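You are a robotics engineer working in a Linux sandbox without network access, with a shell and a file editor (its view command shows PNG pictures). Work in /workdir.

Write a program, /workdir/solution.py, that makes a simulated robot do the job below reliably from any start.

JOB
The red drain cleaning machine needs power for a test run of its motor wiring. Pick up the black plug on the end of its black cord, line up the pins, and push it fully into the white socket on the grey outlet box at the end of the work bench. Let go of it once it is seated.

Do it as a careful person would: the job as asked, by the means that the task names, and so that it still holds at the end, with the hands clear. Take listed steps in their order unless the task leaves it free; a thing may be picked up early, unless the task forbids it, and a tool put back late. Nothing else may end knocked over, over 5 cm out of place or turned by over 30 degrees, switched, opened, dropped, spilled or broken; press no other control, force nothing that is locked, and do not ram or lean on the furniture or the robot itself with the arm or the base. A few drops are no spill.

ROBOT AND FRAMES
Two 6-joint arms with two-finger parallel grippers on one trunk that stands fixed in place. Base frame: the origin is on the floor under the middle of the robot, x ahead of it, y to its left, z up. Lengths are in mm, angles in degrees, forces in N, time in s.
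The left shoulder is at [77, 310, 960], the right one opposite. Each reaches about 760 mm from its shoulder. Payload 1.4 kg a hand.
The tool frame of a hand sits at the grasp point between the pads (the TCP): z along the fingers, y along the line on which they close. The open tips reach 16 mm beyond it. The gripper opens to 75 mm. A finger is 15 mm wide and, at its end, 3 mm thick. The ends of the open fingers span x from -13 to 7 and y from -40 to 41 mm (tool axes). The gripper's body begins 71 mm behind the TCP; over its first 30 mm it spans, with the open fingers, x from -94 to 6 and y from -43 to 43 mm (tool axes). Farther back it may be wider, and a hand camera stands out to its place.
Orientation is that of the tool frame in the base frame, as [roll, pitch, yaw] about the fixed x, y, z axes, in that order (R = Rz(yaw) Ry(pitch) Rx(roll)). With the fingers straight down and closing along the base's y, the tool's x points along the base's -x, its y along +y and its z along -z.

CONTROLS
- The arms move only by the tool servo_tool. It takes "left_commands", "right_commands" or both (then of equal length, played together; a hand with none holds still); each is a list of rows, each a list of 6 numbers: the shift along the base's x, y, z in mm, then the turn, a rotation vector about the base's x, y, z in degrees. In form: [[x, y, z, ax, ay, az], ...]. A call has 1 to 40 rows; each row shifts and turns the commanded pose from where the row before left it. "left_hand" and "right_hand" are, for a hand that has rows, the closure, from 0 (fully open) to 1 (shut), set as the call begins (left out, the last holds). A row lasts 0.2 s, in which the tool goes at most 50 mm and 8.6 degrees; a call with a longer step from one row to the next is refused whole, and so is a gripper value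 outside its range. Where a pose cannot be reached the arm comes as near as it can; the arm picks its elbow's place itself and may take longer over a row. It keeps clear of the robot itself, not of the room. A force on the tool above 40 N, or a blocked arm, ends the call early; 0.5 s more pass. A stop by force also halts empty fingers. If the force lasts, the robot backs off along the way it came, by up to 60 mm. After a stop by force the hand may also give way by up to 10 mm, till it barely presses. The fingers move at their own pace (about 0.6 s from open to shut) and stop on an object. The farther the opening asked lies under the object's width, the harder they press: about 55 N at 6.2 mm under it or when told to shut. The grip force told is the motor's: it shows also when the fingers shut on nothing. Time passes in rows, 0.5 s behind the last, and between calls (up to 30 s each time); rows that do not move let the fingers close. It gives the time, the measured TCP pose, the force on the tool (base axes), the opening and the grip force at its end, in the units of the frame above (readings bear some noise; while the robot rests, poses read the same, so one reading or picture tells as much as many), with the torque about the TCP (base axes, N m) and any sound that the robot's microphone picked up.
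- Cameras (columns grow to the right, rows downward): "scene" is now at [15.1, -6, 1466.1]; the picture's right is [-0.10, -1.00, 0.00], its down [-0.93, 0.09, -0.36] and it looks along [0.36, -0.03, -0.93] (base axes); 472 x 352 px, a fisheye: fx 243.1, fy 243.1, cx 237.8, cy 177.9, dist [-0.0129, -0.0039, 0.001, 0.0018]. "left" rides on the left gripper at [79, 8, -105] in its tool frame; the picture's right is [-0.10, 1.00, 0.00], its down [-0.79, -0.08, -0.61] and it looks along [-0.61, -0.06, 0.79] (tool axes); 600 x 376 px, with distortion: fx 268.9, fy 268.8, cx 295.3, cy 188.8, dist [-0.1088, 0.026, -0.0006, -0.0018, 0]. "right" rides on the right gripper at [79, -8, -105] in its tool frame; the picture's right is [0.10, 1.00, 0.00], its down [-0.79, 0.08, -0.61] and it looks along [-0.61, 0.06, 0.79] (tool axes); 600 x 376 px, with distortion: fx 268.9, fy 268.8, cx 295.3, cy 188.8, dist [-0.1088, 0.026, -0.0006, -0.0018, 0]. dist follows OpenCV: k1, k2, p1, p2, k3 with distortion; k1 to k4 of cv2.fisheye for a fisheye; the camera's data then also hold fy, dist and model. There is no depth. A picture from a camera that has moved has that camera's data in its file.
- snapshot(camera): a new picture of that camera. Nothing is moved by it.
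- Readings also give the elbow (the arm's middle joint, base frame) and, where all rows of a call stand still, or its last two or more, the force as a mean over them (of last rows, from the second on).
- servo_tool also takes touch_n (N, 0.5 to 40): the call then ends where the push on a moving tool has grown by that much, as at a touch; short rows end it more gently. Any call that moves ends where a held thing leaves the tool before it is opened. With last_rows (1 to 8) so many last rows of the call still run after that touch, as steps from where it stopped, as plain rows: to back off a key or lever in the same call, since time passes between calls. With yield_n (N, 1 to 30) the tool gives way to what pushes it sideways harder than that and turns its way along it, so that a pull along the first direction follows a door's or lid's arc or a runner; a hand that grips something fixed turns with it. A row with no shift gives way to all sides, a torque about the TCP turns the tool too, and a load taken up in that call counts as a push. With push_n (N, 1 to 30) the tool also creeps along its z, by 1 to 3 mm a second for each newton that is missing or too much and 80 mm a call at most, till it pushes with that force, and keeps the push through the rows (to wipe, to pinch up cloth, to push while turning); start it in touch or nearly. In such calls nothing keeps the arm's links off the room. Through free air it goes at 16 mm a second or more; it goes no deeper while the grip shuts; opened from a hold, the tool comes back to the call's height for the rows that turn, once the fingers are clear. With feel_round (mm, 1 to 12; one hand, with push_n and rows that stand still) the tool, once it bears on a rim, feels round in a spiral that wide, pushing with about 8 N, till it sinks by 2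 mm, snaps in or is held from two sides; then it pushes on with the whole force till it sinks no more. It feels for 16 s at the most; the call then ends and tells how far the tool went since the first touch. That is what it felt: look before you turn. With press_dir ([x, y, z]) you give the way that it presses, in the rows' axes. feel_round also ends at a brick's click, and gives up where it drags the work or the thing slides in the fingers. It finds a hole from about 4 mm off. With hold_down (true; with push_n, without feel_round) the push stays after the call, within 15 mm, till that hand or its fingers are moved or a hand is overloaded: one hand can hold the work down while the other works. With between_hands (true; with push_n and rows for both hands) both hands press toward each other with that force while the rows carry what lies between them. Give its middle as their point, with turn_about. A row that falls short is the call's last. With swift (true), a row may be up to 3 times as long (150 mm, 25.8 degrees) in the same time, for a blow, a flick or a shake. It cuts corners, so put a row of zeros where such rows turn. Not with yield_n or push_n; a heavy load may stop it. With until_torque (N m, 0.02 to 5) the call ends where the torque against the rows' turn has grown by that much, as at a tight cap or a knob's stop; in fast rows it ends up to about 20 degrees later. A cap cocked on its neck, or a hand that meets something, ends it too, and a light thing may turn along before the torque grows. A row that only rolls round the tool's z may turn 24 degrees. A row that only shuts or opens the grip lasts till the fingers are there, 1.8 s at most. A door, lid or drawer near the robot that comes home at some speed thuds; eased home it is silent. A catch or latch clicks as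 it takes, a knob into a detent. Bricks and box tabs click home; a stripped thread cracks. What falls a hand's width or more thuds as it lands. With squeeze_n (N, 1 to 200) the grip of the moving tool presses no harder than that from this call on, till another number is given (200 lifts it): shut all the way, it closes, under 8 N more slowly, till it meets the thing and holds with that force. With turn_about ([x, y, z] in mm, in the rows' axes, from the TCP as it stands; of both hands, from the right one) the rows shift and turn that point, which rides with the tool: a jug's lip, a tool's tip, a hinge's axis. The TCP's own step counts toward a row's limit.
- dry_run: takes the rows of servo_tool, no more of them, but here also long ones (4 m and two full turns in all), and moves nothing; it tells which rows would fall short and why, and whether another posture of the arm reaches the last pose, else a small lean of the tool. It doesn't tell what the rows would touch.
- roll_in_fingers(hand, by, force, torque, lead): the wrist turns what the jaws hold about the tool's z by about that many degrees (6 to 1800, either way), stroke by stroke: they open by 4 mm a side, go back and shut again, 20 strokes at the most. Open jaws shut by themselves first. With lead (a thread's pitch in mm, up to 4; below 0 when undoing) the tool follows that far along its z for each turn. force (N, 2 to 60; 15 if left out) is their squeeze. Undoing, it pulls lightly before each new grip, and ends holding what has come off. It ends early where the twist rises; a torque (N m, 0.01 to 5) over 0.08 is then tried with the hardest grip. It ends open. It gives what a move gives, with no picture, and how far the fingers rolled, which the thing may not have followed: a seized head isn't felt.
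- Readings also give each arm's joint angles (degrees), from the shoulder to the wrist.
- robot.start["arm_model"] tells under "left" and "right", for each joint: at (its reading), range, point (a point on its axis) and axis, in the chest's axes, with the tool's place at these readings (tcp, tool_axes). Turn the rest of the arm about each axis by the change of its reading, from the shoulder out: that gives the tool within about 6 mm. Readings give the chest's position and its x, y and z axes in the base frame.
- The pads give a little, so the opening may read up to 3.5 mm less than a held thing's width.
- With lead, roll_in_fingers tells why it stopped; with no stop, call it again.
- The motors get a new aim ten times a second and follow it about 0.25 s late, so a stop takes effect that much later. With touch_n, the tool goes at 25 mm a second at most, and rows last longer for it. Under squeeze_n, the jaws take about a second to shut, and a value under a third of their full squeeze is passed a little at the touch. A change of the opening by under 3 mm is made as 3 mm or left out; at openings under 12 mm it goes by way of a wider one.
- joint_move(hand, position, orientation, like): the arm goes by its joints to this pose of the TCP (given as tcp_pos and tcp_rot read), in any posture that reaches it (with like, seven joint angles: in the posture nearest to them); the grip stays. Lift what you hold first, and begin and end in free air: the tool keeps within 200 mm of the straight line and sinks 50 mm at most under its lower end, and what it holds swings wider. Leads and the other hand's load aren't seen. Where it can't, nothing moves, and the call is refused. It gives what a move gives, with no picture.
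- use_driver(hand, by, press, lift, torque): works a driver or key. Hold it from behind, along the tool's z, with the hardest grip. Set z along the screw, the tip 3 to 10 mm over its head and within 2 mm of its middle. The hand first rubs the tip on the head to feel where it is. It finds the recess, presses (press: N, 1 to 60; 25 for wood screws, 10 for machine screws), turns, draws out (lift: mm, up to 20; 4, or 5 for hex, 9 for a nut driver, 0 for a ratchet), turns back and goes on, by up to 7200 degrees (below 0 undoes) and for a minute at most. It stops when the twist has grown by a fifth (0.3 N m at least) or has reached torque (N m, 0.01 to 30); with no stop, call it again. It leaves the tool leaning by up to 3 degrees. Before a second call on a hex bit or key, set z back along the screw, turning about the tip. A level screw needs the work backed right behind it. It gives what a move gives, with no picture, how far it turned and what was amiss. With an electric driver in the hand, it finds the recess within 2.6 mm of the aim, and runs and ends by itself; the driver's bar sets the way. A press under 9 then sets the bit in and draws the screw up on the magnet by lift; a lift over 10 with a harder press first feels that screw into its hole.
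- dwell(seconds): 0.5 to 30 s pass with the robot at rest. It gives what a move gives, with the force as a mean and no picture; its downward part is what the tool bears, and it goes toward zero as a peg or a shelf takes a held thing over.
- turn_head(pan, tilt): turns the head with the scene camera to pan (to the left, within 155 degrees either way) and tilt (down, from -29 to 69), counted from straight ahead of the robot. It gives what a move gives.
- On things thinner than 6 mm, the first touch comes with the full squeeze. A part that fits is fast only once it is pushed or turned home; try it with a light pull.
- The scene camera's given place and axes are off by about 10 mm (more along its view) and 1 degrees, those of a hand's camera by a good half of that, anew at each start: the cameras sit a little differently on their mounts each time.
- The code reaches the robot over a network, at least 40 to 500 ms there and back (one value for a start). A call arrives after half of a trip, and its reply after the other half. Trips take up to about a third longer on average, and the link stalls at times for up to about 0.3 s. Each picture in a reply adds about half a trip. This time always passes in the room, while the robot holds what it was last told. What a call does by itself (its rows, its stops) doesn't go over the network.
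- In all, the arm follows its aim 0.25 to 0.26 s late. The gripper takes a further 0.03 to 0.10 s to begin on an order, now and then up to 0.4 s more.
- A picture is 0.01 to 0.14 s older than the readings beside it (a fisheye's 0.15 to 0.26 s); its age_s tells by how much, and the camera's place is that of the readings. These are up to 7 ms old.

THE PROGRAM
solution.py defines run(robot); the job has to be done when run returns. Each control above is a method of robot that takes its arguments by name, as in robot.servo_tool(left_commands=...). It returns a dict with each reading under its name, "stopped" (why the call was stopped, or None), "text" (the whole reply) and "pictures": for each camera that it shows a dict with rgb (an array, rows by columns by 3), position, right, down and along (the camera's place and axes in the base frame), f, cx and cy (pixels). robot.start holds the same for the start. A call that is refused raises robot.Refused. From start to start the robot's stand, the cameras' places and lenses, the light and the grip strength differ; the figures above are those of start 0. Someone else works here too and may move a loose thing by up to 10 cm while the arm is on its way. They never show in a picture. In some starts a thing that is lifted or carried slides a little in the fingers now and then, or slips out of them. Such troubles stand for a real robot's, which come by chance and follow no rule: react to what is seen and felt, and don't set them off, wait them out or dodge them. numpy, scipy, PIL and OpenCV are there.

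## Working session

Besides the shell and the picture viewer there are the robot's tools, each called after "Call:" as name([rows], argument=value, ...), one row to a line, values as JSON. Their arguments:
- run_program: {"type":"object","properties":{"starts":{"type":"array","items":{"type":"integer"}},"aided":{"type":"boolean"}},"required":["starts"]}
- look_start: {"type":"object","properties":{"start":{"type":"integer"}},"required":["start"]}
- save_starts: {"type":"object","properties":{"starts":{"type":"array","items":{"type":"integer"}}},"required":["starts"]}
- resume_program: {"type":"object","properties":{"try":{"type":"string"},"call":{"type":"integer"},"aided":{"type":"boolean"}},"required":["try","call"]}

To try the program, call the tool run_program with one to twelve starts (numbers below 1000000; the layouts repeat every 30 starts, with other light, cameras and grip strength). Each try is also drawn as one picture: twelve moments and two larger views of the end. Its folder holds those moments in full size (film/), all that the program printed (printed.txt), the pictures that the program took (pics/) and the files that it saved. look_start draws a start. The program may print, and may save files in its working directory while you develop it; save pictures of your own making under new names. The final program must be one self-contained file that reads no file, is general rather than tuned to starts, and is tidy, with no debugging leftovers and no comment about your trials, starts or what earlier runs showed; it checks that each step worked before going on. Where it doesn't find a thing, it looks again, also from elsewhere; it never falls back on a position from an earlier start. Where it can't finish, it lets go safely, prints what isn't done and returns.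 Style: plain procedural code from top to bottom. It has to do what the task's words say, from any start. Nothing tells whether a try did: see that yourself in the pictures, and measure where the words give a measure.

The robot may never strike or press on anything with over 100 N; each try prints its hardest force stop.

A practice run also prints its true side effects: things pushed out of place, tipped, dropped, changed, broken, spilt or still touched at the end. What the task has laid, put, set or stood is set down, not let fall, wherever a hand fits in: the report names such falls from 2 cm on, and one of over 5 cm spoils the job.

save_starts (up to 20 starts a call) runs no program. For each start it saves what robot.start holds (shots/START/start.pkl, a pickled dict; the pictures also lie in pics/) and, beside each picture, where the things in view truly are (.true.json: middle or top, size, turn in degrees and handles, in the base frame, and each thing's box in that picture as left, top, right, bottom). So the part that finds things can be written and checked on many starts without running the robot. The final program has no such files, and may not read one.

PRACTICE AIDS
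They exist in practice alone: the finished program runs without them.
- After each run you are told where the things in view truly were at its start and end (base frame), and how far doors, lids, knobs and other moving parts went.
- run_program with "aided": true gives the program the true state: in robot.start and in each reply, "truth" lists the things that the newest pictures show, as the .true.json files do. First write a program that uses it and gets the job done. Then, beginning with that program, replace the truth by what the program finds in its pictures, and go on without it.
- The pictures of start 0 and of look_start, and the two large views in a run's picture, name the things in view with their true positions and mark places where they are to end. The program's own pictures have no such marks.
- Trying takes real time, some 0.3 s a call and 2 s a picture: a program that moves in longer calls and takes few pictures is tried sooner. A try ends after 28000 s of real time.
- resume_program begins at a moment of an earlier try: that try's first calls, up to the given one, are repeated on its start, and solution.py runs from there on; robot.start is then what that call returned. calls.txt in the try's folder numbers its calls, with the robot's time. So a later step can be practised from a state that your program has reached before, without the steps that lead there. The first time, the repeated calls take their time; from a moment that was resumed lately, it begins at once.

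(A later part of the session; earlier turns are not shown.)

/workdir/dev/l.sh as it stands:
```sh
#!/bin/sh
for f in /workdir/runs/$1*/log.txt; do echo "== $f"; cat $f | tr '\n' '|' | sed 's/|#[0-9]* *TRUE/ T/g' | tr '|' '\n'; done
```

```bash
cd /workdir; grep -h sits runs/03[89]*/log.txt | awk '{print $3,$4,$5}' | tr '\n' ';'; echo; dev/l.sh 039_start36 | grep -v dish | sed -n '10,60p' | cut -c1-170
```

```text
0.67 [-0.0,0.0,0.1] 0.07;0.56 [-0.1,-0.1,-0.3] 1.00;0.65 [-0.2,-0.3,0.1] 0.82;0.54 [-0.3,-0.1,-0.1] 0.73;0.61 [0.2,-0.2,0.6] 0.27;0.73 [0.8,-0.2,0.7] 0.50;0.73 [0.2,-0.3,-0.1] 0.39;0.66 [-0.1,-0.1,-0.3] 0.14;0.67 [0.0,-0.2,0.0] 0.55;0.58 [-0.0,-0.2,0.6] 0.56;0.73 [-0.3,-0.2,0.0] 0.36;0.65 [-0.4,-0.2,-0.1] 0.60;0.72 [-0.0,-0.1,0.1] 0.26;0.66 [0.0,-0.2,0.4] 0.39;0.77 [0.1,-0.2,-0.2] 0.23;0.86 [0.6,-0.2,0.1] 0.13;0.63 [1.5,-0.3,0.6] 0.95;0.52 [1.0,-0.3,0.3] 0.39;0.71 [-0.0,-0.0,0.1] 0.48;0.61 [-0.0,-0.1,0.3] 0.09;0.85 [-0.0,-0.4,-0.2] 0.62;0.68 [-0.5,-0.1,0.1] 1.31;0.90 [0.5,-0.1,2.8] 0.85;0.89 [1.0,0.2,1.9] 0.44;0.85 [0.9,0.2,2.0] 0.31;0.83 [0.3,-0.2,-0.4] 0.19;0.74 [0.1,-0.3,-0.1] 0.29;0.64 [-0.6,-0.1,0.0] 2.25;0.64 [-1.1,-0.2,2.5] 0.98;0.70 [1.1,-0.1,3.7] 1.09;0.81 [0.4,-0.2,2.4] 0.64;0.81 [0.3,-0.4,-0.2] 0.23;0.94 [0.7,-0.6,-0.2] 0.24;0.77 [0.1,-0.3,-0.1] 0.18;0.75 [0.2,-0.2,0.1] 0.07;0.59 [-0.1,-0.2,0.7] 0.66;0.63 [-0.1,-0.3,0.7] 0.41;0.91 [0.9,-0.3,-0.4] 0.51;0.87 [0.7,-0.4,-0.3] 0.43;0.70 [0.0,-0.2,0.1] 0.32;0.64 [-0.3,-0.1,-0.1] 1.08;0.84 [0.6,-0.4,-0.4] 0.45;0.82 [0.2,-0.4,-0.1] 0.39;0.82 [0.1,-0.3,-0.2] 0.27;0.68 [0.0,-0.2,-0.1] 0.69;0.68 [0.2,-0.3,0.1] 0.14;0.63 [1.7,-0.1,-0.1] 0.92;
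#43 held 0.93 [-0.8,-0.3,-0.9] [-1.0,1.0,2.0] -8.42
#49   box 0.80 [8.6,13.7,-2.5] [-3.0,-1.4,2.6]
#54 held 0.81 [-1.2,-0.6,3.4] [-4.6,0.3,2.0] -4.90
#54   box 0.66 [0.3,-3.3,0.2] [0.7,-0.5,-1.0]
#55   box 0.67 [7.6,7.0,0.8] [-1.2,0.6,-5.3]
#55   side 0.77 [1.4,4.9,-52.4] [-5.1,-0.3,1.1] -> [1.4,4.2,-54.4] [-8.7,-0.3,1.1] T  [1.4,-1.4,-54.0] -134.00 9
#59 held 0.91 [-1.3,-0.4,3.7] [-8.0,0.4,1.8] -5.31
#59   box 0.59 [-0.8,-19.9,1.4] [-1.7,-0.0,-0.4]
#60   box 0.68 [1.4,-0.5,-0.6] [0.3,0.2,-0.1]
#60   side 0.53 [3.2,20.5,-37.9] [2.1,0.3,0.5] -> [3.4,-1.2,-38.2] [0.7,0.4,0.5] T  [2.1,-2.1,-38.0] -133.00 1
#64 held 0.91 [-1.1,-1.2,3.7] [-8.4,0.3,1.7] -5.35
#64   box 0.64 [0.5,0.2,-1.6] [-2.0,-0.4,0.2]
#65   box 0.68 [0.4,-0.5,-0.2] [0.1,-0.0,-0.0]
#65   side 0.60 [-0.1,1.7,-33.9] [2.7,0.3,-0.3] -> [-0.1,-0.1,-35.4] [1.7,0.3,-0.3] T  [-0.7,-0.7,-35.0] -133.00 1
#69   box 0.65 [-0.3,1.0,0.1] [-0.0,0.0,-0.3]
#69   side 0.82 [0.8,1.4,-7.2] [-0.6,-0.0,0.1] -> [0.8,-0.2,-8.7] [-0.6,-0.0,0.1] T  [-0.7,-0.7,-7.0] -133.00 3
#71 down pos [-271.5,-462.5,-829.5] rot [3.8,-2.7,0.9] F [-2.4,-0.6,-1.2]   T  [0.7,-0.7,-3.0] -133.00 2
#72 pushed pos [-271.4,-463.0,-827.6] rot [4.2,-2.6,0.7] F [-3.0,1.6,-1.8]  ['heard: snap'] T  [-0.0,-1.4,0.0] -133.00 1
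#73 pulled pos [-272.0,-463.8,-829.1] rot [4.4,-2.6,0.6] F [-2.8,-0.8,0.5]   T  [-0.0,-1.4,0.0] -133.00 1
#78   box 0.45 [-3.2,0.2,-8.0] [0.3,0.5,0.0]
#78   box 0.55 [-3.9,0.9,-6.0] [1.9,1.9,-0.1]
#78 sits 0.64 [-0.6,-0.1,0.0] 2.25
#84   box 0.57 [0.7,-0.4,-1.9] [0.3,-1.6,-0.2]
#84 sits 0.64 [-1.1,-0.2,2.5] 0.98
#86   box 0.64 [1.4,-4.0,-0.9] [0.7,-0.3,-0.3]
#86 sits 0.70 [1.1,-0.1,3.7] 1.09
#88   box 0.63 [0.6,-1.7,-0.2] [0.3,-0.4,0.1]
#88 sits 0.81 [0.4,-0.2,2.4] 0.64 T end [0.0,0.0,0.0] -133.00 0
```

View /workdir/runs/039_start42/film.png

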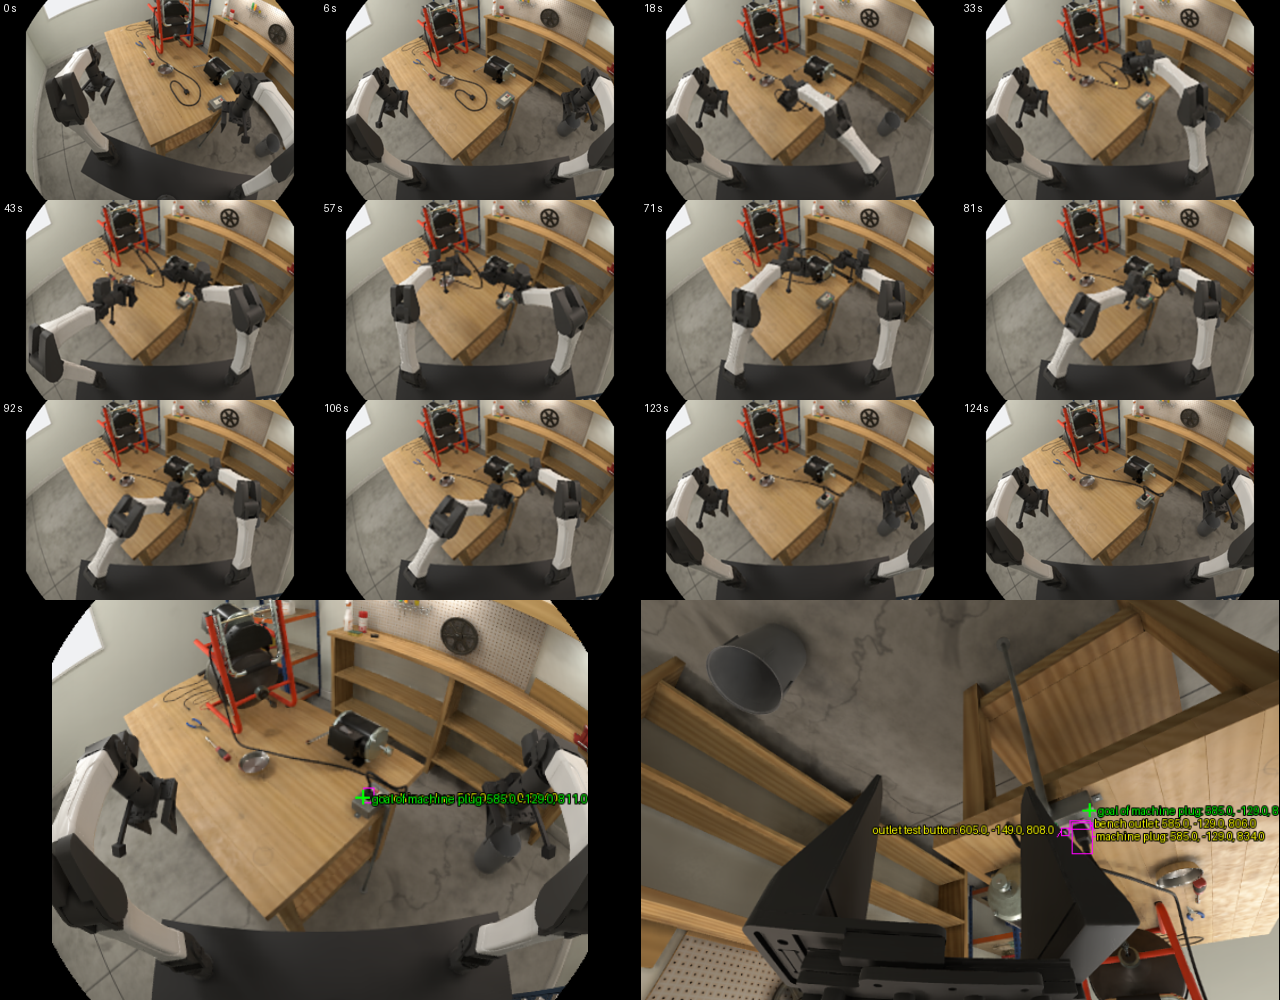

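```bash
cd /workdir; ls; ls dev src; wc -l src/*; cat dev/full.sh; cat src/a_head.py src/b_arm.py src/c_cam.py
```

```text
dev
pics
runs
shots
solution.py
src
start0
dev:
aid.py
base.py
bench.pkl
box.pkl
cam.py
coll.py
count
crop.py
e1.py
e10.py
e11.py
e12.py
e13.py
e14.py
e15.py
e16.py
e17.py
e18.py
e19.py
e2.py
e20.py
e21.py
e22.py
e3.py
e4.py
e5.py
e6.py
e7.py
e8.py
e9.py
emb.py
full.sh
kin.py
l.sh
lg.py
lib.py
low.npy
m1.py
m10.py
m11.py
m12.py
m13.py
m14.py
m15.py
m16.py
m17.py
m18.py
m19.py
m2.py
m20.py
m21.py
m22.py
m23.py
m24.py
m25.py
m26.py
m27.py
m28.py
m29.py
m3.py
m30.py
m31.py
m4.py
m5.py
m6.py
m7.py
m8.py
m9.py
mk.sh
old
replay.py
s.py
s58.pkl
sheet.py
vik.py
vis.py

src:
a_head.py
b_arm.py
c_cam.py
d_shapes.py
e_find.py
f_cord.py
g_plug.py
h_socket.py
z_run.py
   72 src/a_head.py
  166 src/b_arm.py
  210 src/c_cam.py
   49 src/d_shapes.py
   99 src/e_find.py
  118 src/f_cord.py
  102 src/g_plug.py
  184 src/h_socket.py
   90 src/z_run.py
 1090 total
#!/bin/sh
cd /workdir; cat src/[a-y]_*.py dev/aid.py src/z_run.py > solution.py
"""Plug the drain cleaner's cord into the bench outlet.

The right hand lifts the cord so that the plug hangs free, the left hand takes the
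plug from its ground side, lines it up with the socket by its camera and pushes it home.
"""
import cv2
import numpy as np
from scipy import ndimage
from scipy.spatial import ConvexHull
from scipy.spatial.transform import Rotation

HANDS = ('left', 'right')
UP = np.array([0., 0., 1.])


# ---------------------------------------------------------------- geometry
# A pose is a pair (position in mm, rotation matrix).

def unit(v):
    v = np.asarray(v, float)
    return v / np.linalg.norm(v, axis=-1, keepdims=True)


def heading(azimuth):
    return np.array([np.cos(np.radians(azimuth)), np.sin(np.radians(azimuth)), 0.])


def azimuth_of(v):
    return np.degrees(np.arctan2(v[1], v[0]))


def turned(vector):
    return Rotation.from_rotvec(np.asarray(vector, float), degrees=True).as_matrix()


def turn_of(R):
    return Rotation.from_matrix(R).as_rotvec(degrees=True)


def frame(z, x):
    z = unit(z)
    x = unit(x - z * np.dot(x, z))
    return np.column_stack([x, np.cross(z, x), z])


def leaning(azimuth, lean):
    """Tool axes with the fingers leaning from straight down toward an azimuth."""
    s, c = np.sin(np.radians(lean)), np.cos(np.radians(lean))
    return frame(s * heading(azimuth) - c * UP, -c * heading(azimuth) - s * UP)


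def chain(a, b):
    return a[0] + a[1] @ b[0], a[1] @ b[1]


def inverse(a):
    return -a[1].T @ a[0], a[1].T


def shifted(a, shift):
    return a[0] + shift, a[1]


def placed(a, points):
    return np.asarray(points, float) @ a[1].T + a[0]


def apart(a, b):
    """Distance (mm) and angle (degrees) between two poses."""
    return np.linalg.norm(a[0] - b[0]), np.linalg.norm(turn_of(a[1] @ b[1].T))


# ---------------------------------------------------------------- the arms

JOINT_RANGE = np.array([[-148, 173], [-88, 118], [2, 175], [-88, 88], [2, 178], [-118, 118]], float)
JOINT_PLAY = np.array([0.1, 0.85, 0.25, 0.1, 0.1, 0.15])    # degrees that friction holds a joint back
JOINT_STIFFNESS = np.array([80., 80., 80., 10., 10., 10.])    # N m a radian
SIDE = {'left': -1., 'right': 1.}
UPPER_ARM, FOREARM, FOREARM_BEND = 264., np.hypot(245, 60), np.degrees(np.arctan2(60, 245))


def shoulder(hand):
    return np.array([60., -300. * SIDE[hand], 960.])


def joints_for(hand, pose):
    """Joint angles for a tool pose, and their margin to the nearest limit (below 0: out of reach)."""
    side, x, z = SIDE[hand], pose[1][:, 0], pose[1][:, 2]
    wrist = pose[0] - 44. * x - 166.3 * z - shoulder(hand)
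    swing = azimuth_of(wrist)
    ahead, across = heading(swing), heading(swing + 90)
    link = unit(z - (z @ across) * across)
    x0 = np.cross(across, link)
    r, h = (wrist - 74 * link) @ ahead - 20, (wrist - 74 * link)[2]
    span = np.hypot(r, h)
    bend = np.arccos(np.clip((span ** 2 - UPPER_ARM ** 2 - FOREARM ** 2) / (2 * UPPER_ARM * FOREARM), -1, 1))
    lift = np.degrees(np.arctan2(r, h) - np.arctan2(FOREARM * np.sin(bend), UPPER_ARM + FOREARM * np.cos(bend)))
    elbow = np.degrees(bend) + FOREARM_BEND
    pitch = (np.degrees(np.arctan2(link @ ahead, link[2])) - lift - elbow + 180) % 360 - 180
    yaw = 90 - side * np.degrees(np.arcsin(np.clip(z @ across, -1, 1)))
    roll = side * np.degrees(np.arctan2(np.cross(x0, x) @ z, x0 @ x))
    q = np.array([side * swing, lift, elbow, pitch, yaw, roll])
    return q, min((q - JOINT_RANGE[:, 0]).min(), (JOINT_RANGE[:, 1] - q).min(), (UPPER_ARM + FOREARM - span) / 2)


def margin(hand, pose):
    return joints_for(hand, pose)[1]


def pose_for(hand, q):
    side = SIDE[hand]
    ahead, across = heading(side * q[0]), heading(side * q[0] + 90)
    angles = np.radians([q[1], q[1] + q[2], q[1] + q[2] - 90, q[1] + q[2] + q[3]])
    links = np.outer(np.sin(angles), ahead) + np.outer(np.cos(angles), UP)
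    wrist = shoulder(hand) + 20 * ahead + np.array([UPPER_ARM, 245, 60, 74]) @ links
    x0 = np.cross(across, links[3])
    z = turned(x0 * side * (q[4] - 90)) @ links[3]
    x = turned(z * side * q[5]) @ x0
    return wrist + 44 * x + 166.3 * z, frame(z, x)


def difference(a, b):
    return np.append(a[0] - b[0], turn_of(a[1] @ b[1].T))


def slopes_at(hand, q):
    """How the tool shifts (mm) and turns (degrees) for a degree of each joint."""
    return np.column_stack([100 * difference(pose_for(hand, q + d), pose_for(hand, q)) for d in 0.01 * np.eye(6)])


def tool_pose(state, hand):
    reading = state['reading']
    return (np.array(reading[hand + '_tcp_pos'], float),
            Rotation.from_euler('xyz', reading[hand + '_tcp_rot'], degrees=True).as_matrix())


def opening(state, hand):
    return state['reading'][hand + '_opening']


def between(hand, a, b, count):
    """Poses from a to b: on a straight line if the arm can follow one, else by its joints."""
    parts = np.arange(1, count + 1) / count
    turn = turn_of(b[1] @ a[1].T)
    line = [(a[0] + t * (b[0] - a[0]), turned(t * turn) @ a[1]) for t in parts]
    if min(margin(hand, a), margin(hand, b)) < 0 or all(margin(hand, pose) > 0.5 for pose in line[:-1]):
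        return line
    qa, qb = joints_for(hand, a)[0], joints_for(hand, b)[0]
    return [pose_for(hand, qa + t * (qb - qa)) for t in parts[:-1]] + [b]


def rows_along(start, path):
    return [[*map(float, b[0] - a[0]), *map(float, turn_of(b[1] @ a[1].T))] for a, b in zip([start] + path, path)]


def follow(state, paths, **options):
    """Leads the hands' aims along their paths, a pose a row. True if nothing stopped them."""
    rows = {hand + '_commands': rows_along(state['aim'][hand], path) for hand, path in paths.items()}
    state['reading'] = state['robot'].servo_tool(**rows, **options)
    state['heard'] += state['reading'].get('heard') or ''
    for hand, path in paths.items():
        q = [joints_for(hand, pose)[0] for pose in [state['aim'][hand]] + path]
        for change in np.diff(q, axis=0):
            state['play'][hand] = np.clip(state['play'][hand] + change / JOINT_PLAY, -1, 1)
        state['aim'][hand] = tool_pose(state, hand) if state['reading']['stopped'] else path[-1]
    return not state['reading']['stopped']


def move(state, step=35., rest=1, widths=None, **goals):
    """Moves one or both hands to their goals at `step` mm a row, setting the given openings."""
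    options = {hand + '_hand': float(np.clip(1 - width / 75, 0, 1)) for hand, width in (widths or {}).items()}
    count = 1
    while True:
        paths = {hand: between(hand, state['aim'][hand], goal, count) for hand, goal in goals.items()}
        rows = np.array([rows_along(state['aim'][hand], path) for hand, path in paths.items()])
        excess = max(np.linalg.norm(rows[..., :3], axis=-1).max() / step,
                     np.linalg.norm(rows[..., 3:], axis=-1).max() / min(8., step / 3))
        if excess <= 1 or count > 150:
            break
        count = max(count + 1, int(count * excess))
    paths = {hand: path + [path[-1]] * rest for hand, path in paths.items()}
    return all(follow(state, {hand: path[i:i + 40] for hand, path in paths.items()}, **options)
               for i in range(0, count + rest, 40))


def set_opening(state, hand, width):
    move(state, rest=4, widths={hand: width}, **{hand: state['aim'][hand]})
    return opening(state, hand)


def press(state, hand, direction, force, rows=10, **options):
    """Lets a hand creep on in a direction until it presses with a force."""
    follow(state, {hand: [state['aim'][hand]] * rows}, push_n=force, press_dir=list(map(float, direction)), **options)
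    state['aim'][hand] = tool_pose(state, hand)


def settle(state, hand):
    """Takes the pose at which a free hand has come to rest as the one that it was aimed at."""
    q = joints_for(hand, tool_pose(state, hand))[0]
    state['aim'][hand] = pose_for(hand, q + state['play'][hand] * JOINT_PLAY)


def steer(state, hand, goal, within=0.8, tries=5, step=20.):
    """Brings the measured tool pose to the goal, making up for the joints' friction and load.

    The second joint sticks most, so the others make up for a small error of it.
    """
    for _ in range(tries):
        now = tool_pose(state, hand)
        distance, angle = apart(now, goal)
        if distance < within and angle < 0.5 + within:
            break
        q = joints_for(hand, now)[0]
        missing = joints_for(hand, goal)[0] - q
        if abs(missing[1]) < 0.4 and np.abs(missing).max() < 3:
            slopes = slopes_at(hand, q)
            slopes[:, 1] = 0
            missing = np.linalg.lstsq(slopes, difference(goal, now), rcond=1e-6)[0]
        slack = np.where(np.abs(missing) < 0.05, 0, np.sign(missing) - state['play'][hand]) * JOINT_PLAY
        aim = pose_for(hand, joints_for(hand, state['aim'][hand])[0] + missing + slack)
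        if margin(hand, aim) < 0 or not move(state, step=step, **{hand: aim}):
            return False
    return True


def loaded(state, hand, pose, force):
    """The aim beyond a pose at which the hand exerts a force (N, base axes): each joint leads by what it will give."""
    torques = np.degrees(slopes_at(hand, joints_for(hand, tool_pose(state, hand))[0])[:3].T @ force / 1000)
    return pose_for(hand, joints_for(hand, pose)[0] + np.degrees(torques / JOINT_STIFFNESS))


def begin(robot):
    state = {'robot': robot, 'reading': robot.start, 'heard': '', 'mount': {}}
    state['play'] = {hand: np.zeros(6) for hand in HANDS}
    state['aim'] = {hand: tool_pose(state, hand) for hand in HANDS}
    return state


# ---------------------------------------------------------------- pictures

DARK, LIGHT, BRASS, GREY, RED = range(5)    # the ways in which a part stands out from what is round it


def view_of(picture):
    """A picture with its camera's pose, and with one map for each way of standing out."""
    rgb = picture['rgb'].astype(np.float32)
    light = rgb.mean(axis=2) / max(np.percentile(rgb, 80), 40.) * 0.75
    soft = cv2.GaussianBlur(rgb, (0, 0), 0.6)
    r, g, b = np.moveaxis(soft / (soft.sum(axis=2, keepdims=True) + 90), 2, 0)
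    axes = np.column_stack([picture['right'], picture['down'], picture['along']])
    return {'camera': (np.array(picture['position'], float), Rotation.from_matrix(axes).as_matrix()),
            'focus': np.array([picture['f'], picture['fy']]), 'centre': np.array([picture['cx'], picture['cy']]),
            'dist': np.array(picture['dist'], float), 'fisheye': picture['model'] == 'fisheye', 'rgb': rgb,
            'maps': np.array([-light, light, 2.5 * ((r + g) / 2 - b), 2.5 * (b - r), 2 * (r - g)], np.float32)}


def pixels_of(view, points):
    """Where points, given in the base frame, show in the picture."""
    x, y, z = np.moveaxis((points - view['camera'][0]) @ view['camera'][1], -1, 0)
    k = view['dist']
    if view['fisheye']:
        side = np.hypot(x, y) + 1e-9
        t = np.arctan2(side, z)
        scale = t * np.polyval([*k[::-1], 1], t * t) / side
        u, v = x * scale, y * scale
    else:
        x, y = x / np.maximum(z, 1), y / np.maximum(z, 1)
        r2 = np.minimum(x * x + y * y, 3)
        scale = np.polyval([k[4], k[1], k[0], 1], r2)
        u = x * scale + 2 * k[2] * x * y + k[3] * (r2 + 2 * x * x)
        v = y * scale + 2 * k[3] * x * y + k[2] * (r2 + 2 * y * y)
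    return np.stack([u, v], -1) * view['focus'] + view['centre']


def ray_of(view, pixel):
    matrix = np.diag([*view['focus'], 1.])
    matrix[:2, 2] = view['centre']
    undistort = cv2.fisheye.undistortPoints if view['fisheye'] else cv2.undistortPoints
    x, y = undistort(np.array(pixel, float).reshape(1, 1, 2), matrix, view['dist']).ravel()
    return view['camera'][1] @ unit([x, y, 1])


def inside(view, pixels, border=0):
    height, width = view['rgb'].shape[:2]
    return ((pixels >= border) & (pixels <= [width - 1 - border, height - 1 - border])).all(axis=-1)


def sampled(image, pixels):
    return ndimage.map_coordinates(image, [pixels[..., 1], pixels[..., 0]], order=1, mode='nearest')


# ---------------------------------------------------------------- fitting a shape's outline to pictures
# A shape is a list of convex parts. A part without a way of standing out only hides others.

def part(points, way=None, weight=1.):
    hull = ConvexHull(points)
    return {'points': hull.points[hull.vertices], 'planes': np.unique(hull.equations.round(6), axis=0),
            'way': way, 'weight': weight}


def block(xs, ys, zs, radius=0.):
    """Corner points of a block between the given limits, rounded by a radius."""
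    limits = np.array([xs, ys, zs], float) + [radius, -radius]
    corners = np.array([[x, y, z] for x in limits[0] for y in limits[1] for z in limits[2]])
    if radius == 0:
        return corners
    octant = unit([[i, j, 3 - i - j] for i in range(4) for j in range(4 - i)])
    return np.vstack([c + radius * octant * np.sign(c - corners.mean(axis=0)) for c in corners])


def rod(x, y, *rings):
    """Points of a round part along z, given by rings of (z, radius)."""
    return np.array([[x, y, z] + radius * heading(a) for z, radius in rings for a in range(0, 360, 20)])


def entry_along(planes, eye, rays):
    """How far along each ray (1: its end) it enters a convex part; infinite where it misses."""
    rate, depth = rays @ planes[:, :3].T, -(planes[:, :3] @ eye + planes[:, 3])
    t = depth / np.where(np.abs(rate) < 1e-9, 1e-9, rate)
    enter, leave = np.where(rate < -1e-9, t, 0).max(axis=1), np.where(rate > -1e-9, t, np.inf).min(axis=1)
    return np.where(enter < leave, enter, np.inf)


def outline(view, shape, pose, spacing=2.):
    """Points on the visible outline of a shape: (points, pixels, outward normals, ways, weights)."""
    eye = placed(inverse(pose), view['camera'][0])
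    found = []
    for own in shape:
        if own['way'] is None:
            continue
        seen = placed(chain(inverse(view['camera']), pose), own['points'])
        flat = (seen[:, :2] / np.maximum(seen[:, 2:], 1) * view['focus']).astype(np.float32)
        ring = cv2.convexHull(flat, returnPoints=False).ravel()
        ring = np.append(ring, ring[0])
        along = np.append(0, np.cumsum(np.linalg.norm(np.diff(flat[ring], axis=0), axis=1)))
        at = np.linspace(0, along[-1], int(np.clip(along[-1] / spacing, 6, 400)), endpoint=False) + 0.3
        points, before, after = (np.column_stack([np.interp(at + d, along, c) for c in own['points'][ring].T])
                                 for d in (0, -0.2, 0.2))
        pixels = pixels_of(view, placed(pose, points))
        tangents = pixels_of(view, placed(pose, after)) - pixels_of(view, placed(pose, before))
        normals = unit(tangents[:, ::-1] * [1, -1] + 1e-12)
        keep = inside(view, pixels, 3)
        for other in shape:
            if other is not own:
                limit = np.inf if other['way'] == own['way'] else 0.998
                keep &= entry_along(other['planes'], eye, points - eye) >= limit
        for other, where in view.get('screens', []):
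            start = placed(inverse(where), view['camera'][0])
            keep &= np.isinf(entry_along(other['planes'], start, placed(chain(inverse(where), pose), points) - start))
        count = keep.sum()
        found.append((points[keep], pixels[keep], normals[keep], np.full(count, own['way']), np.full(count, own['weight'])))
    return [np.concatenate(column) for column in zip(*found)]


def edges_near(view, pixels, normals, ways, reach):
    """For each outline point: how far along its normal the picture's edge lies, and how clear it is (0 to 1)."""
    steps = np.arange(-reach - 1, reach + 1.01, 0.5)
    spots = pixels[:, None] + steps[:, None] * normals[:, None]
    sideways = normals[:, None, ::-1] * [0.8, -0.8]
    profiles = np.zeros(spots.shape[:2])
    for way in np.unique(ways):
        rows = ways == way
        profiles[rows] = sum(sampled(view['maps'][way], spots[rows] + k * sideways[rows]) for k in (-1, 0, 1)) / 3
    fall = -2 * ndimage.gaussian_filter1d(profiles, 1.4, axis=1, order=1, mode='nearest')
    peak = (fall[:, 1:-1] >= fall[:, :-2]) & (fall[:, 1:-1] > fall[:, 2:])
    worth = np.sqrt(np.maximum(fall[:, 1:-1], 0)) * np.exp(-0.5 * (steps[1:-1] / reach) ** 2) * peak
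    best, rows = worth.argmax(axis=1) + 1, np.arange(len(pixels))
    a, b, c = fall[rows, best - 1], fall[rows, best], fall[rows, best + 1]
    offsets = steps[best] + np.clip(0.25 * (a - c) / np.minimum(a - 2 * b + c, -1e-9), -0.25, 0.25)
    return offsets, np.clip((b - 0.006) / 0.025, 0, 1) * (worth.max(axis=1) > 0)


def nudged(pose, change):
    """A pose shifted (mm) and turned (degrees) along its own axes."""
    return chain(pose, (change[:3], turned(change[3:])))


def fit(views, shape, guess, spread, reaches=(8, 6, 4, 3, 2, 2, 2), start=None):
    """The pose at which a shape's outline lies best on the edges of the views, and the share of it that does.

    `spread` tells how far off the guess may be, along and about its own axes.
    """
    pose, share = start or guess, 0.
    trust = np.diag(1 / np.array(spread, float) ** 2)
    for reach in reaches:
        slopes, offsets, weights, wholes = [], [], [], []
        for view in views:
            points, pixels, normals, ways, weight = outline(view, shape, pose)
            offset, clear = edges_near(view, pixels, normals, ways, reach)
            moved = [pixels_of(view, placed(nudged(pose, d), points)) - pixels for d in 0.01 * np.eye(6)]
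            slopes.append(100 * np.einsum('kij,ij->ik', moved, normals))
            offsets.append(offset)
            weights.append(clear * weight)
            wholes.append(weight)
        slope, offset, weight, whole = map(np.concatenate, (slopes, offsets, weights, wholes))
        if len(offset) < 12:
            return pose, 0.
        off = chain(inverse(guess), pose)
        gone, change = np.append(off[0], turn_of(off[1])), np.zeros(6)
        for scale in (1., 0.6, 0.4, 0.3):
            robust = weight / (1 + ((offset - slope @ change) / (scale * reach)) ** 2) ** 2 / (0.25 * reach) ** 2 / 4
            change = np.linalg.solve(slope.T * robust @ slope + trust, slope.T * robust @ offset - trust @ gone)
        share = weight @ (np.abs(offset - slope @ change) < 1) / whole.sum()
        pose = nudged(pose, change)
    return pose, share


def edge_map(view, way, direction):
    """How well each pixel looks like an edge whose outward normal has this direction (in sixteenths of a turn)."""
    known = view.setdefault('edges', {})
    if (way, direction) not in known:
        gy, gx = np.gradient(cv2.GaussianBlur(view['maps'][way], (0, 0), 0.9))
        size = np.hypot(gx, gy) + 1e-6
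        nx, ny, _ = heading(direction * 22.5)
        facing = np.maximum(-(gx * nx + gy * ny) / size, 0)
        known[way, direction] = cv2.blur((np.tanh(size / 0.035) * facing ** 4).astype(np.float32), (2, 2))
    return known[way, direction]


def search(view, shape, guesses, window, keep=4):
    """The best poses when each guess is slid over the picture by up to `window` pixels."""
    results = []
    for guess in guesses:
        _, pixels, normals, ways, weights = outline(view, shape, guess, spacing=3.)
        if len(pixels) < 12:
            continue
        directions = np.round(np.degrees(np.arctan2(normals[:, 1], normals[:, 0])) / 22.5).astype(int) % 16
        total = np.zeros((2 * window + 1,) * 2, np.float32)
        for (u, v), way, direction, weight in zip(np.round(pixels).astype(int) - window, ways, directions, weights):
            patch = edge_map(view, way, direction)[max(v, 0):v + len(total), max(u, 0):u + len(total)]
            total[max(-v, 0):, max(-u, 0):][:patch.shape[0], :patch.shape[1]] += weight * patch
        slide = np.array(np.unravel_index(total.argmax(), total.shape))[::-1] - window
        old, new = ray_of(view, pixels.mean(axis=0)), ray_of(view, pixels.mean(axis=0) + slide)
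        swing = turned(np.degrees(np.cross(old, new)))
        eye = view['camera'][0]
        results.append((total.max() / weights.sum(), (eye + swing @ (guess[0] - eye), swing @ guess[1])))
    return [pose for _, pose in sorted(results, key=lambda result: -result[0])[:keep]]


def locate(view, shape, guess, spread, window, rolls=(0,), ranges=(1,)):
    """Searches round a guess, rolled about the line of sight and at several ranges, and fits the best finds."""
    eye = view['camera'][0]
    sight = guess[0] - eye
    guesses = [(eye + k * sight, turned(roll * unit(sight)) @ guess[1]) for roll in rolls for k in ranges]
    fits = [fit([view], shape, guess, spread, (4, 3, 2, 2, 2), start) for start in search(view, shape, guesses, window)]
    return max(fits, key=lambda result: result[1], default=(guess, 0.))
```

```bash
cd /workdir; cat src/d_shapes.py src/e_find.py
```

```text
# ---------------------------------------------------------------- the things
# The plug's frame lies in its face, with z along the pins and y toward the ground pin.
# The outlet's frame is that of the seated plug.

PLUG = [part(block([-15, 15], [-12, 12], [-34, 0], 4.7), DARK),
        part(rod(0, 0, (-33, 7), (-52.5, 5.6)), DARK),
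        part(rod(0, 0, (-52, 4), (-66, 4)), DARK, 0.01),
        part(rod(0, 7.5, (-1, 2.2), (18.4, 2.2)), BRASS),
        part(block([5.4, 7.3], [-5.7, 1.1], [-1, 15.6]), BRASS),
        part(block([-7.3, -5.4], [-5.7, 1.1], [-1, 15.6]), BRASS)]
PLUG_AGAINST_LIGHT = [{**piece, 'way': DARK} for piece in PLUG]
OUTLET = [part(block([-16.5, 16.5], [-13.5, 13.5], [0, 4]), LIGHT),                 # socket
          part(block([-16.5, 16.5], [-53.1, -13], [2.8, 4]), LIGHT),               # plate
          part(block([-8.6, 8.6], [-32.5, -22.7], [-2.6, 2.7]), DARK),             # test button
          part(block([-8.6, 8.6], [-48, -38.2], [-2.6, 2.7]), RED),                # reset button
          part(block([17.9, 33], [-39.3, -31.5], [3.9, 4]), DARK),                 # display
          part(block([-35.2, 35.2], [-76.6, 37.1], [4.1, 47.3], 4), GREY, 0.5),    # box
          part(block([30, 70], [-32, -8], [14, 90], 8), GREY, 0.001)]              # conduit


def fingers(width):
    """The two fingers in the tool's frame: the tips exactly, the rest roughly and on the large side."""
    tip = np.array([[1, 0, 15.5], [7.6, 0, 15.5], [1, 2.7, 15.2], [7.6, 2.7, 15.2], *block([-32.6, 7.2], [0, 7.7], [-12, -12])])
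    root = np.vstack([block([-33.6, 8.2], [-1, 8.7], [-10, -10]), block([-78, 10], [-1, 35], [-55, -55])])
    return [part((points + [0, width / 2, 0]) * [1, side, 1], DARK, weight)
            for side in (-1, 1) for points, weight in ((tip, 1.), (root, 0.001))]


def take_view(state, camera):
    """A new view. A hand's camera is put where its fingertips showed it to be, and they screen off what they hide."""
    reply = state['robot'].snapshot(camera=camera)
    view = view_of(reply['pictures'][camera])
    if camera in state['mount']:
        tool = tool_pose(state, camera)
        view['camera'] = chain(view['camera'], state['mount'][camera])
        view['screens'] = [(finger, tool) for finger in fingers(opening(state, camera) - 1)]
    return view


def find_mount(state, hand):
    """Measures from the open fingertips how the hand's camera sits. True if they were clear to see."""
    state['mount'].pop(hand, None)
    view, tool = take_view(state, hand), tool_pose(state, hand)
    seen, share = locate(view, fingers(opening(state, hand)), tool, [6, 6, 6, 0.6, 0.6, 0.6], 36,
                         ranges=np.arange(0.88, 1.13, 0.02))
    state['mount'][hand] = chain(inverse(view['camera']), chain(chain(tool, inverse(seen)), view['camera']))
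    return share > 0.65


# ---------------------------------------------------------------- finding things from above

CELL = 2.5                                  # mm a pixel in a top view
AREA = np.array([[200., -550.], [1000., 550.]])
BENCH_GUESS = 760.                          # a work bench's usual height; the hands feel for it later
STRIDE = 6.                                 # mm between the points of a traced cord


def top_view(view, height):
    """The picture laid out on a level plane: rows along x, columns along y."""
    x, y = np.meshgrid(*(np.arange(low, high, CELL) for low, high in AREA.T), indexing='ij')
    pixels = pixels_of(view, np.dstack([x, y, np.full_like(x, height)])).astype(np.float32)
    return np.maximum(cv2.remap(view['rgb'], pixels, None, cv2.INTER_CUBIC), 0)


def in_top_view(image, points):
    return sampled(image, ((points[..., :2] - AREA[0]) / CELL)[..., ::-1])


def disc(diameter):
    size = int(diameter / CELL / 2) * 2 + 1
    return cv2.getStructuringElement(cv2.MORPH_ELLIPSE, (size, size))


def darker_than_ground(top, size):
    """How much darker (up to 1) than their surroundings the things narrower than `size` are in a top view."""
    light = top.mean(axis=2)
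    ground = cv2.morphologyEx(cv2.medianBlur(light, 5), cv2.MORPH_CLOSE, disc(size))
    return np.pad((1 - (light + 5) / (ground + 5))[1:-1, 1:-1], 1)


def outlet_from_above(view):
    """The outlet's rough pose, from its grey top with white plate, black and red button; None if not seen."""
    height = BENCH_GUESS + OUTLET[5]['points'][:, 2].max()
    top = top_view(view, height)
    r, g, b = np.moveaxis(top / (cv2.blur(top.mean(axis=2), (41, 41))[..., None] + 20), 2, 0)
    colours = np.dstack([(r + g + b) / 3, 1.5 * (r - g), 1.5 * (g - b)]).astype(np.float32)
    patches = [(0, [1.4, 0.05, 0.1]), (1, [1.3, 0.05, 0.1]), (2, [0.4, 0, 0]), (3, [0.8, 0.8, 0.05])]
    best, pose = 0., None
    for yaw in range(0, 360, 10):
        axes = frame(-UP, heading(yaw))
        pattern = np.full((27, 27, 3), [0.8, 0, 0], np.float32)
        for index, colour in patches:
            corners = (OUTLET[index]['points'] + [0, 20, 0]) @ axes.T[:, 1::-1] / CELL + 13
            cv2.fillConvexPoly(pattern, cv2.convexHull(np.round(corners * 16).astype(np.int32)), colour, shift=4)
        match = cv2.matchTemplate(colours, cv2.GaussianBlur(pattern, (0, 0), 1), cv2.TM_CCOEFF_NORMED)
        if match.max() > best:
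            middle = AREA[0] + CELL * (np.array(np.unravel_index(match.argmax(), match.shape)) + 13)
            best, pose = match.max(), (np.append(middle, height) + 20 * axes[:, 1], axes)
    pose, share = fit([view], OUTLET, pose, [5, 5, 0.1, 0.1, 0.1, 6], (3, 2, 2, 2))
    return pose if best > 0.65 and share > 0.6 else None


def traced_from(ridge, start, steps=100):
    """The best smooth path along a thin dark line from a point, and how clear it is at each of its points."""
    ways = np.arange(0., 360., 10.)
    paths = np.tile(np.append(start, 0.), (len(ways), 1, 1))
    scores = np.zeros(len(ways))
    for step in range(steps):
        bends = np.array([0.]) if step < 4 else np.array([-15, -8, -3, 0, 3, 8, 15.])
        parents = np.repeat(np.arange(len(ways)), len(bends))
        bend = np.tile(bends, len(ways))
        way = ways[parents] + bend
        ahead = np.column_stack([np.cos(np.radians(way)), np.sin(np.radians(way))])
        point = paths[parents, -1, :2] + STRIDE * ahead
        middle, left, right = (in_top_view(ridge, point + d * ahead[:, ::-1] * [-1, 1]) for d in (0, -11, 11))
        clear = middle - (step >= 4) * (left + right) / 2
        score = scores[parents] + clear - 0.0006 * bend ** 2
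        order = np.argsort(-score)
        _, first = np.unique(np.round(np.column_stack([point / 2, way % 360 / 6]))[order], axis=0, return_index=True)
        kept = order[np.sort(first)[:150]]
        paths = np.concatenate([paths[parents[kept]], np.column_stack([point, clear])[kept, None]], axis=1)
        ways, scores = way[kept], score[kept]
    return paths[0, :, :2], paths[0, :, 2]


def cord_from_above(view, bench):
    """Points along the cord, from the middle of the plug on; None if not seen.

    The plug is a dark lump of its own size with bare wood round it, from which a long dark line runs.
    """
    top = top_view(view, bench + 5)
    dark = darker_than_ground(top, 70)
    warmth = (top[..., 0] - top[..., 2]) / (top.mean(axis=2) + 15)
    wood = ((warmth > np.percentile(warmth, [15, 80]).mean()) & (dark < 0.4)).astype(np.float32)
    ring = disc(100) - np.pad(disc(60), 8)
    bare = np.clip((cv2.filter2D(wood, -1, ring / ring.sum()) - 0.45) / 0.35, 0, 1)
    lumps = cv2.GaussianBlur(cv2.morphologyEx(dark, cv2.MORPH_OPEN, disc(20)), (0, 0), 3)
    lumps *= bare * (1 - cv2.blur(wood, (7, 7)))
    peaks = np.argwhere((lumps == cv2.dilate(lumps, disc(40))) & (lumps > 0.15))
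    best, cord = 0.2, None
    for peak in sorted(peaks, key=lambda peak: -lumps[tuple(peak)])[:6]:
        path, clear = traced_from(dark, AREA[0] + CELL * peak)
        worth = np.sort(clear[5:75])[:50].mean() * lumps[tuple(peak)]
        if worth > best:
            best, cord = worth, np.column_stack([path, np.full(len(path), bench + 4)])
    return cord
```

```bash
cd /workdir; cat src/f_cord.py src/g_plug.py
```

```text
# ---------------------------------------------------------------- picking up the cord

PARKED = {'left': (np.array([340., 400., 1020.]), leaning(0, 15)),
          'right': (np.array([300., -400., 1020.]), leaning(0, 15))}
HOLD = 340.             # mm along the cord from the plug to where the right hand holds it
PAD = 14.               # mm from the TCP to the part of the fingertips that takes the cord


def survey(state):
    """Looks over the bench with the head, turning it until both the outlet and the cord were seen."""
    outlet = cord = None
    for pan, tilt in ((0, 52), (15, 45), (-15, 58), (30, 58), (-30, 45)):
        state['robot'].turn_head(pan=pan, tilt=tilt)
        view = take_view(state, 'scene')
        outlet = outlet or outlet_from_above(view)
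        cord = cord_from_above(view, BENCH_GUESS) if cord is None else cord
        if outlet and cord is not None:
            break
    return outlet, cord


def plug_aside(view, cord):
    """How far the plug, on any of its sides, truly lies from the start of the cord; None if it isn't seen."""
    pins, middle = unit(cord[0] - cord[6]), cord[0] + 8 * UP
    for roll in (0, 180, 90, -90):
        axes = frame(pins, np.cross(pins, UP)) @ turned([0, 0, roll])
        plug = (middle + 17 * pins, axes)
        for window in (90, 40, 20):
            plug, share = locate(view, PLUG, (plug[0], axes), [20, 20, 20, 5, 10, 5], window, (-5, 0, 5),
                                 (0.85, 0.92, 1, 1.08, 1.15))
            say('bench plug', roll, window, share, placed(plug, [0, 0, -17]) - middle)
            if share > 0.65:
                return placed(plug, [0, 0, -17]) - middle
    return None


def grip_on_cord(hand, cord, wanted, leeway):
    """The best reachable grip within `leeway` of `wanted` mm along the cord, with the plug's side ahead; or None."""
    options = []
    for index in range(int((wanted - leeway) / STRIDE), int((wanted + leeway) / STRIDE) + 1):
        along = azimuth_of(cord[index - 6] - cord[index + 6])
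        for skew in (0, -10, 10, -20, 20):
            for lean in (36, 40, 30, 44):
                R = leaning(along + skew, lean)
                pose = (cord[index] - PAD * R[:, 2], R)
                if min(margin(hand, shifted(pose, height * UP)) for height in (-15, 60)) > 5:
                    options.append((abs(index * STRIDE - wanted) / 10 + abs(skew) / 10 + abs(lean - 37) / 6, index, pose))
    return min(options, key=lambda option: option[0], default=(0, 0, None))[1:]


def cord_aside(view, cord, index, across):
    """How far along `across` the cord truly lies from its point `index`; None if it isn't there."""
    shifts = np.arange(-60., 61.)
    red = sampled(view['rgb'][..., 0], pixels_of(view, cord[index - 1:index + 3] + shifts[:, None, None] * across))
    red = ndimage.gaussian_filter1d(red, 1.5, axis=0)
    contrast = 1 - red[11:-11] / (np.minimum(red[:-22], red[22:]) + 5)
    contrast = ndimage.gaussian_filter1d(ndimage.maximum_filter1d(contrast, 7, axis=0).mean(axis=1), 1.5)
    best = np.argmax(contrast - np.abs(shifts[11:-11]) / 200)
    say('aside', shifts[11 + best], contrast[best])
    return shifts[11 + best] if contrast[best] > 0.3 else None


def holds_cord(state):
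    return 5 < opening(state, 'right') < 11


def raised(grip, height):
    """A pose over a grip on the bench, drawn back a little."""
    return shifted(grip, height * (UP - 0.3 * grip[1][:, 2] * [1, 1, 0]))


def pick_up_cord(state, cord):
    """Takes the cord from the bench with the right hand. The pose in which it took it, or None."""
    index, grip = grip_on_cord('right', cord, HOLD, 40)
    if grip is None:
        return None
    above = shifted(grip, 60 * UP)
    if not (move(state, right=raised(grip, 160), widths={'right': 45}, rest=0)
            and move(state, right=above) and steer(state, 'right', above, within=5, tries=1)):
        return None

    shift, height = plug_aside(take_view(state, 'right'), cord), 25.
    if shift is None:
        shift, height = np.zeros(3), 45.
    sayplug('')
    near = shifted(grip, shift + height * UP)
    if not (move(state, step=15, right=near) and steer(state, 'right', near, within=2, tries=2)):
        return None
    for _ in range(3):
        aside = cord_aside(take_view(state, 'right'), cord + shift, index, grip[1][:, 1])
        if aside is None:
            return None
        shift = shift + aside * grip[1][:, 1]
        if not steer(state, 'right', shifted(grip, shift + height * UP), within=3, tries=2):
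            return None
        if abs(aside) < 15:
            break

    press(state, 'right', -UP, 6, rows=int(height / 2))
    press(state, 'right', -UP, 6, rows=6, right_hand=1.)
    say('cord', opening(state, 'right'))
    sayplug('')
    if not holds_cord(state):
        return None
    grip = tool_pose(state, 'right')
    move(state, step=15, right=raised(grip, 170))
    settle(state, 'right')
    return grip if holds_cord(state) else None


def let_go_of_cord(state):
    """Opens the right hand and lifts it away."""
    set_opening(state, 'right', 35)
    aim = state['aim']['right']
    if aim[0][2] < BENCH_GUESS + 150:
        move(state, step=15, right=shifted(aim, 70 * UP - 50 * aim[1][:, 2]))


# ---------------------------------------------------------------- taking the plug
# Places are given in frames like the outlet's: x to the bench's end, y away from the buttons, z down.

GRIP_LEAN = 64.         # degrees between the left fingers and the pins: clear of both the cord and the bench
GRIP = (np.array([0., 0., -21.]), turned([GRIP_LEAN, 0, 0]) @ turned([0, 0, 90]))    # the left tool in the plug's frame
HANG = (([-120, 80, -250], 10, 70), ([-85, 80, -285], 20, 105))     # the right hand's way to where the plug hangs free


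def pose_by(origin, place, turn, lean, roll=0.):
    """A tool pose at a place in a frame, leaning `turn` degrees to the left of its negative x."""
    return placed(origin, place), leaning(azimuth_of(-origin[1][:, 0]) + turn, lean) @ turned([0, 0, roll])


def backed(pose, distance):
    return shifted(pose, -distance * pose[1][:, 2])


def holds_plug(state):
    return 26 < opening(state, 'left') < 32


def lead_cord(state, outlet, stages):
    """Moves the right hand through the stages. False as soon as it has lost the cord."""
    for stage in stages:
        if holds_cord(state):
            move(state, step=15, right=pose_by(outlet, *stage))
    return holds_cord(state)


def twisted_plug(view, guess, twists):
    """The plug's pose near a guess, tried at several twists about its cord, and the share of its outline that fits."""
    finds = [locate(view, PLUG, nudged(guess, np.array([0, 0, 0, 0, 0, twist])), [12, 20, 12, 3, 6, 6], 30,
                    (-4, 4), (0.9, 0.96, 1.02, 1.08, 1.15)) for twist in twists]
    return max(zip(finds, twists), key=lambda pair: pair[0][1] - abs(pair[1]) / 500)[0]


def find_hanging_plug(state):
    """Looks for the hanging plug with the left hand, from several places if need be. Its pose, or None."""
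    tool = tool_pose(state, 'right')
    arch = (tool[0], frame(-UP, -tool[1][:, 2]))
    guess = chain(arch, (np.array([-95., -25., 70.]), turned([0, 0, 8]) @ turned([0, 40, 0])))
    for place, lean in (([-110, 150, 70], 68), ([-110, 140, 130], 78), ([-110, 200, 50], 55)):
        move(state, left=pose_by(arch, place, -95, lean), widths={'left': 66}, rest=2)
        view = take_view(state, 'left')
        plug, share = locate(view, PLUG, guess, [60, 50, 60, 15, 30, 6], 130, range(-40, 41, 10), (0.8, 0.9, 1, 1.15))
        if share > 0.4:
            plug, share = twisted_plug(view, plug, range(-45, 46, 15))
        say('hanging', share, placed(inverse(arch), plug[0]), turn_of(arch[1].T @ plug[1]), margin('left', chain(plug, GRIP)))
        if share > 0.55:
            return plug
    return None


def offer_plug(state, outlet):
    """Has the right hand bring the hanging plug to where the left one can take it. Its pose, or None."""
    for _ in range(3):
        plug = find_hanging_plug(state)
        if plug is None:
            return None
        short = max(8 - margin('left', chain(plug, GRIP)), 0)
        low = max(outlet[0][2] + 130 - plug[0][2], 0)
        if short == 0 and low == 0:
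            return plug
        nearer = unit((shoulder('left') - plug[0]) * [1, 1, 0]) * min(2 * short + 15, 60) * (short > 0)
        move(state, step=12, right=shifted(state['aim']['right'], nearer + UP * min(low + 20, 60) * (low > 0)))
    return None


def plug_in_hand(view, tool, guess, spread=(3, 6, 6, 8, 3, 3)):
    """The plug's pose in the left tool's frame; None if it isn't seen there in a grip that will do."""
    plug, share = locate(view, PLUG, chain(tool, guess), spread, 20, ranges=(0.95, 1, 1.05))
    held = chain(inverse(tool), plug)
    distance, angle = apart(inverse(held), GRIP)
    tips = placed(inverse(held), [7.6, 0, 15.5])[2]
    say('held', share, inverse(held)[0] - GRIP[0], turn_of(chain(GRIP, held)[1]), tips)
    return held if share > 0.45 and distance < 12 and angle < 15 and tips < -1 else None


def take_plug(state, outlet):
    """Closes the left hand on the hanging plug's sides. The plug's pose in the tool's frame, or None."""
    plug = offer_plug(state, outlet)
    if plug is None:
        return None
    for distance in (90, 40, 12, 0):
        goal = backed(chain(plug, GRIP), distance)
        if not (margin('left', goal) > 1 and move(state, step=20, left=goal)
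                and steer(state, 'left', goal, within=1 + distance / 10, tries=3)):
            return None
        if distance:
            plug, share = twisted_plug(take_view(state, 'left'), plug, (-12, 0, 12))
            say('approach', distance, share, placed(inverse(outlet), plug[0]), turn_of(outlet[1].T @ plug[1]))
            sayplug('')
            if share < 0.45:
                return None
    set_opening(state, 'left', 0)
    sayplug(opening(state, 'left'))
    peek(state, 'taken')  # dev
    if not holds_plug(state):
        return None
    return plug_in_hand(take_view(state, 'left'), tool_pose(state, 'left'), inverse(GRIP))
```

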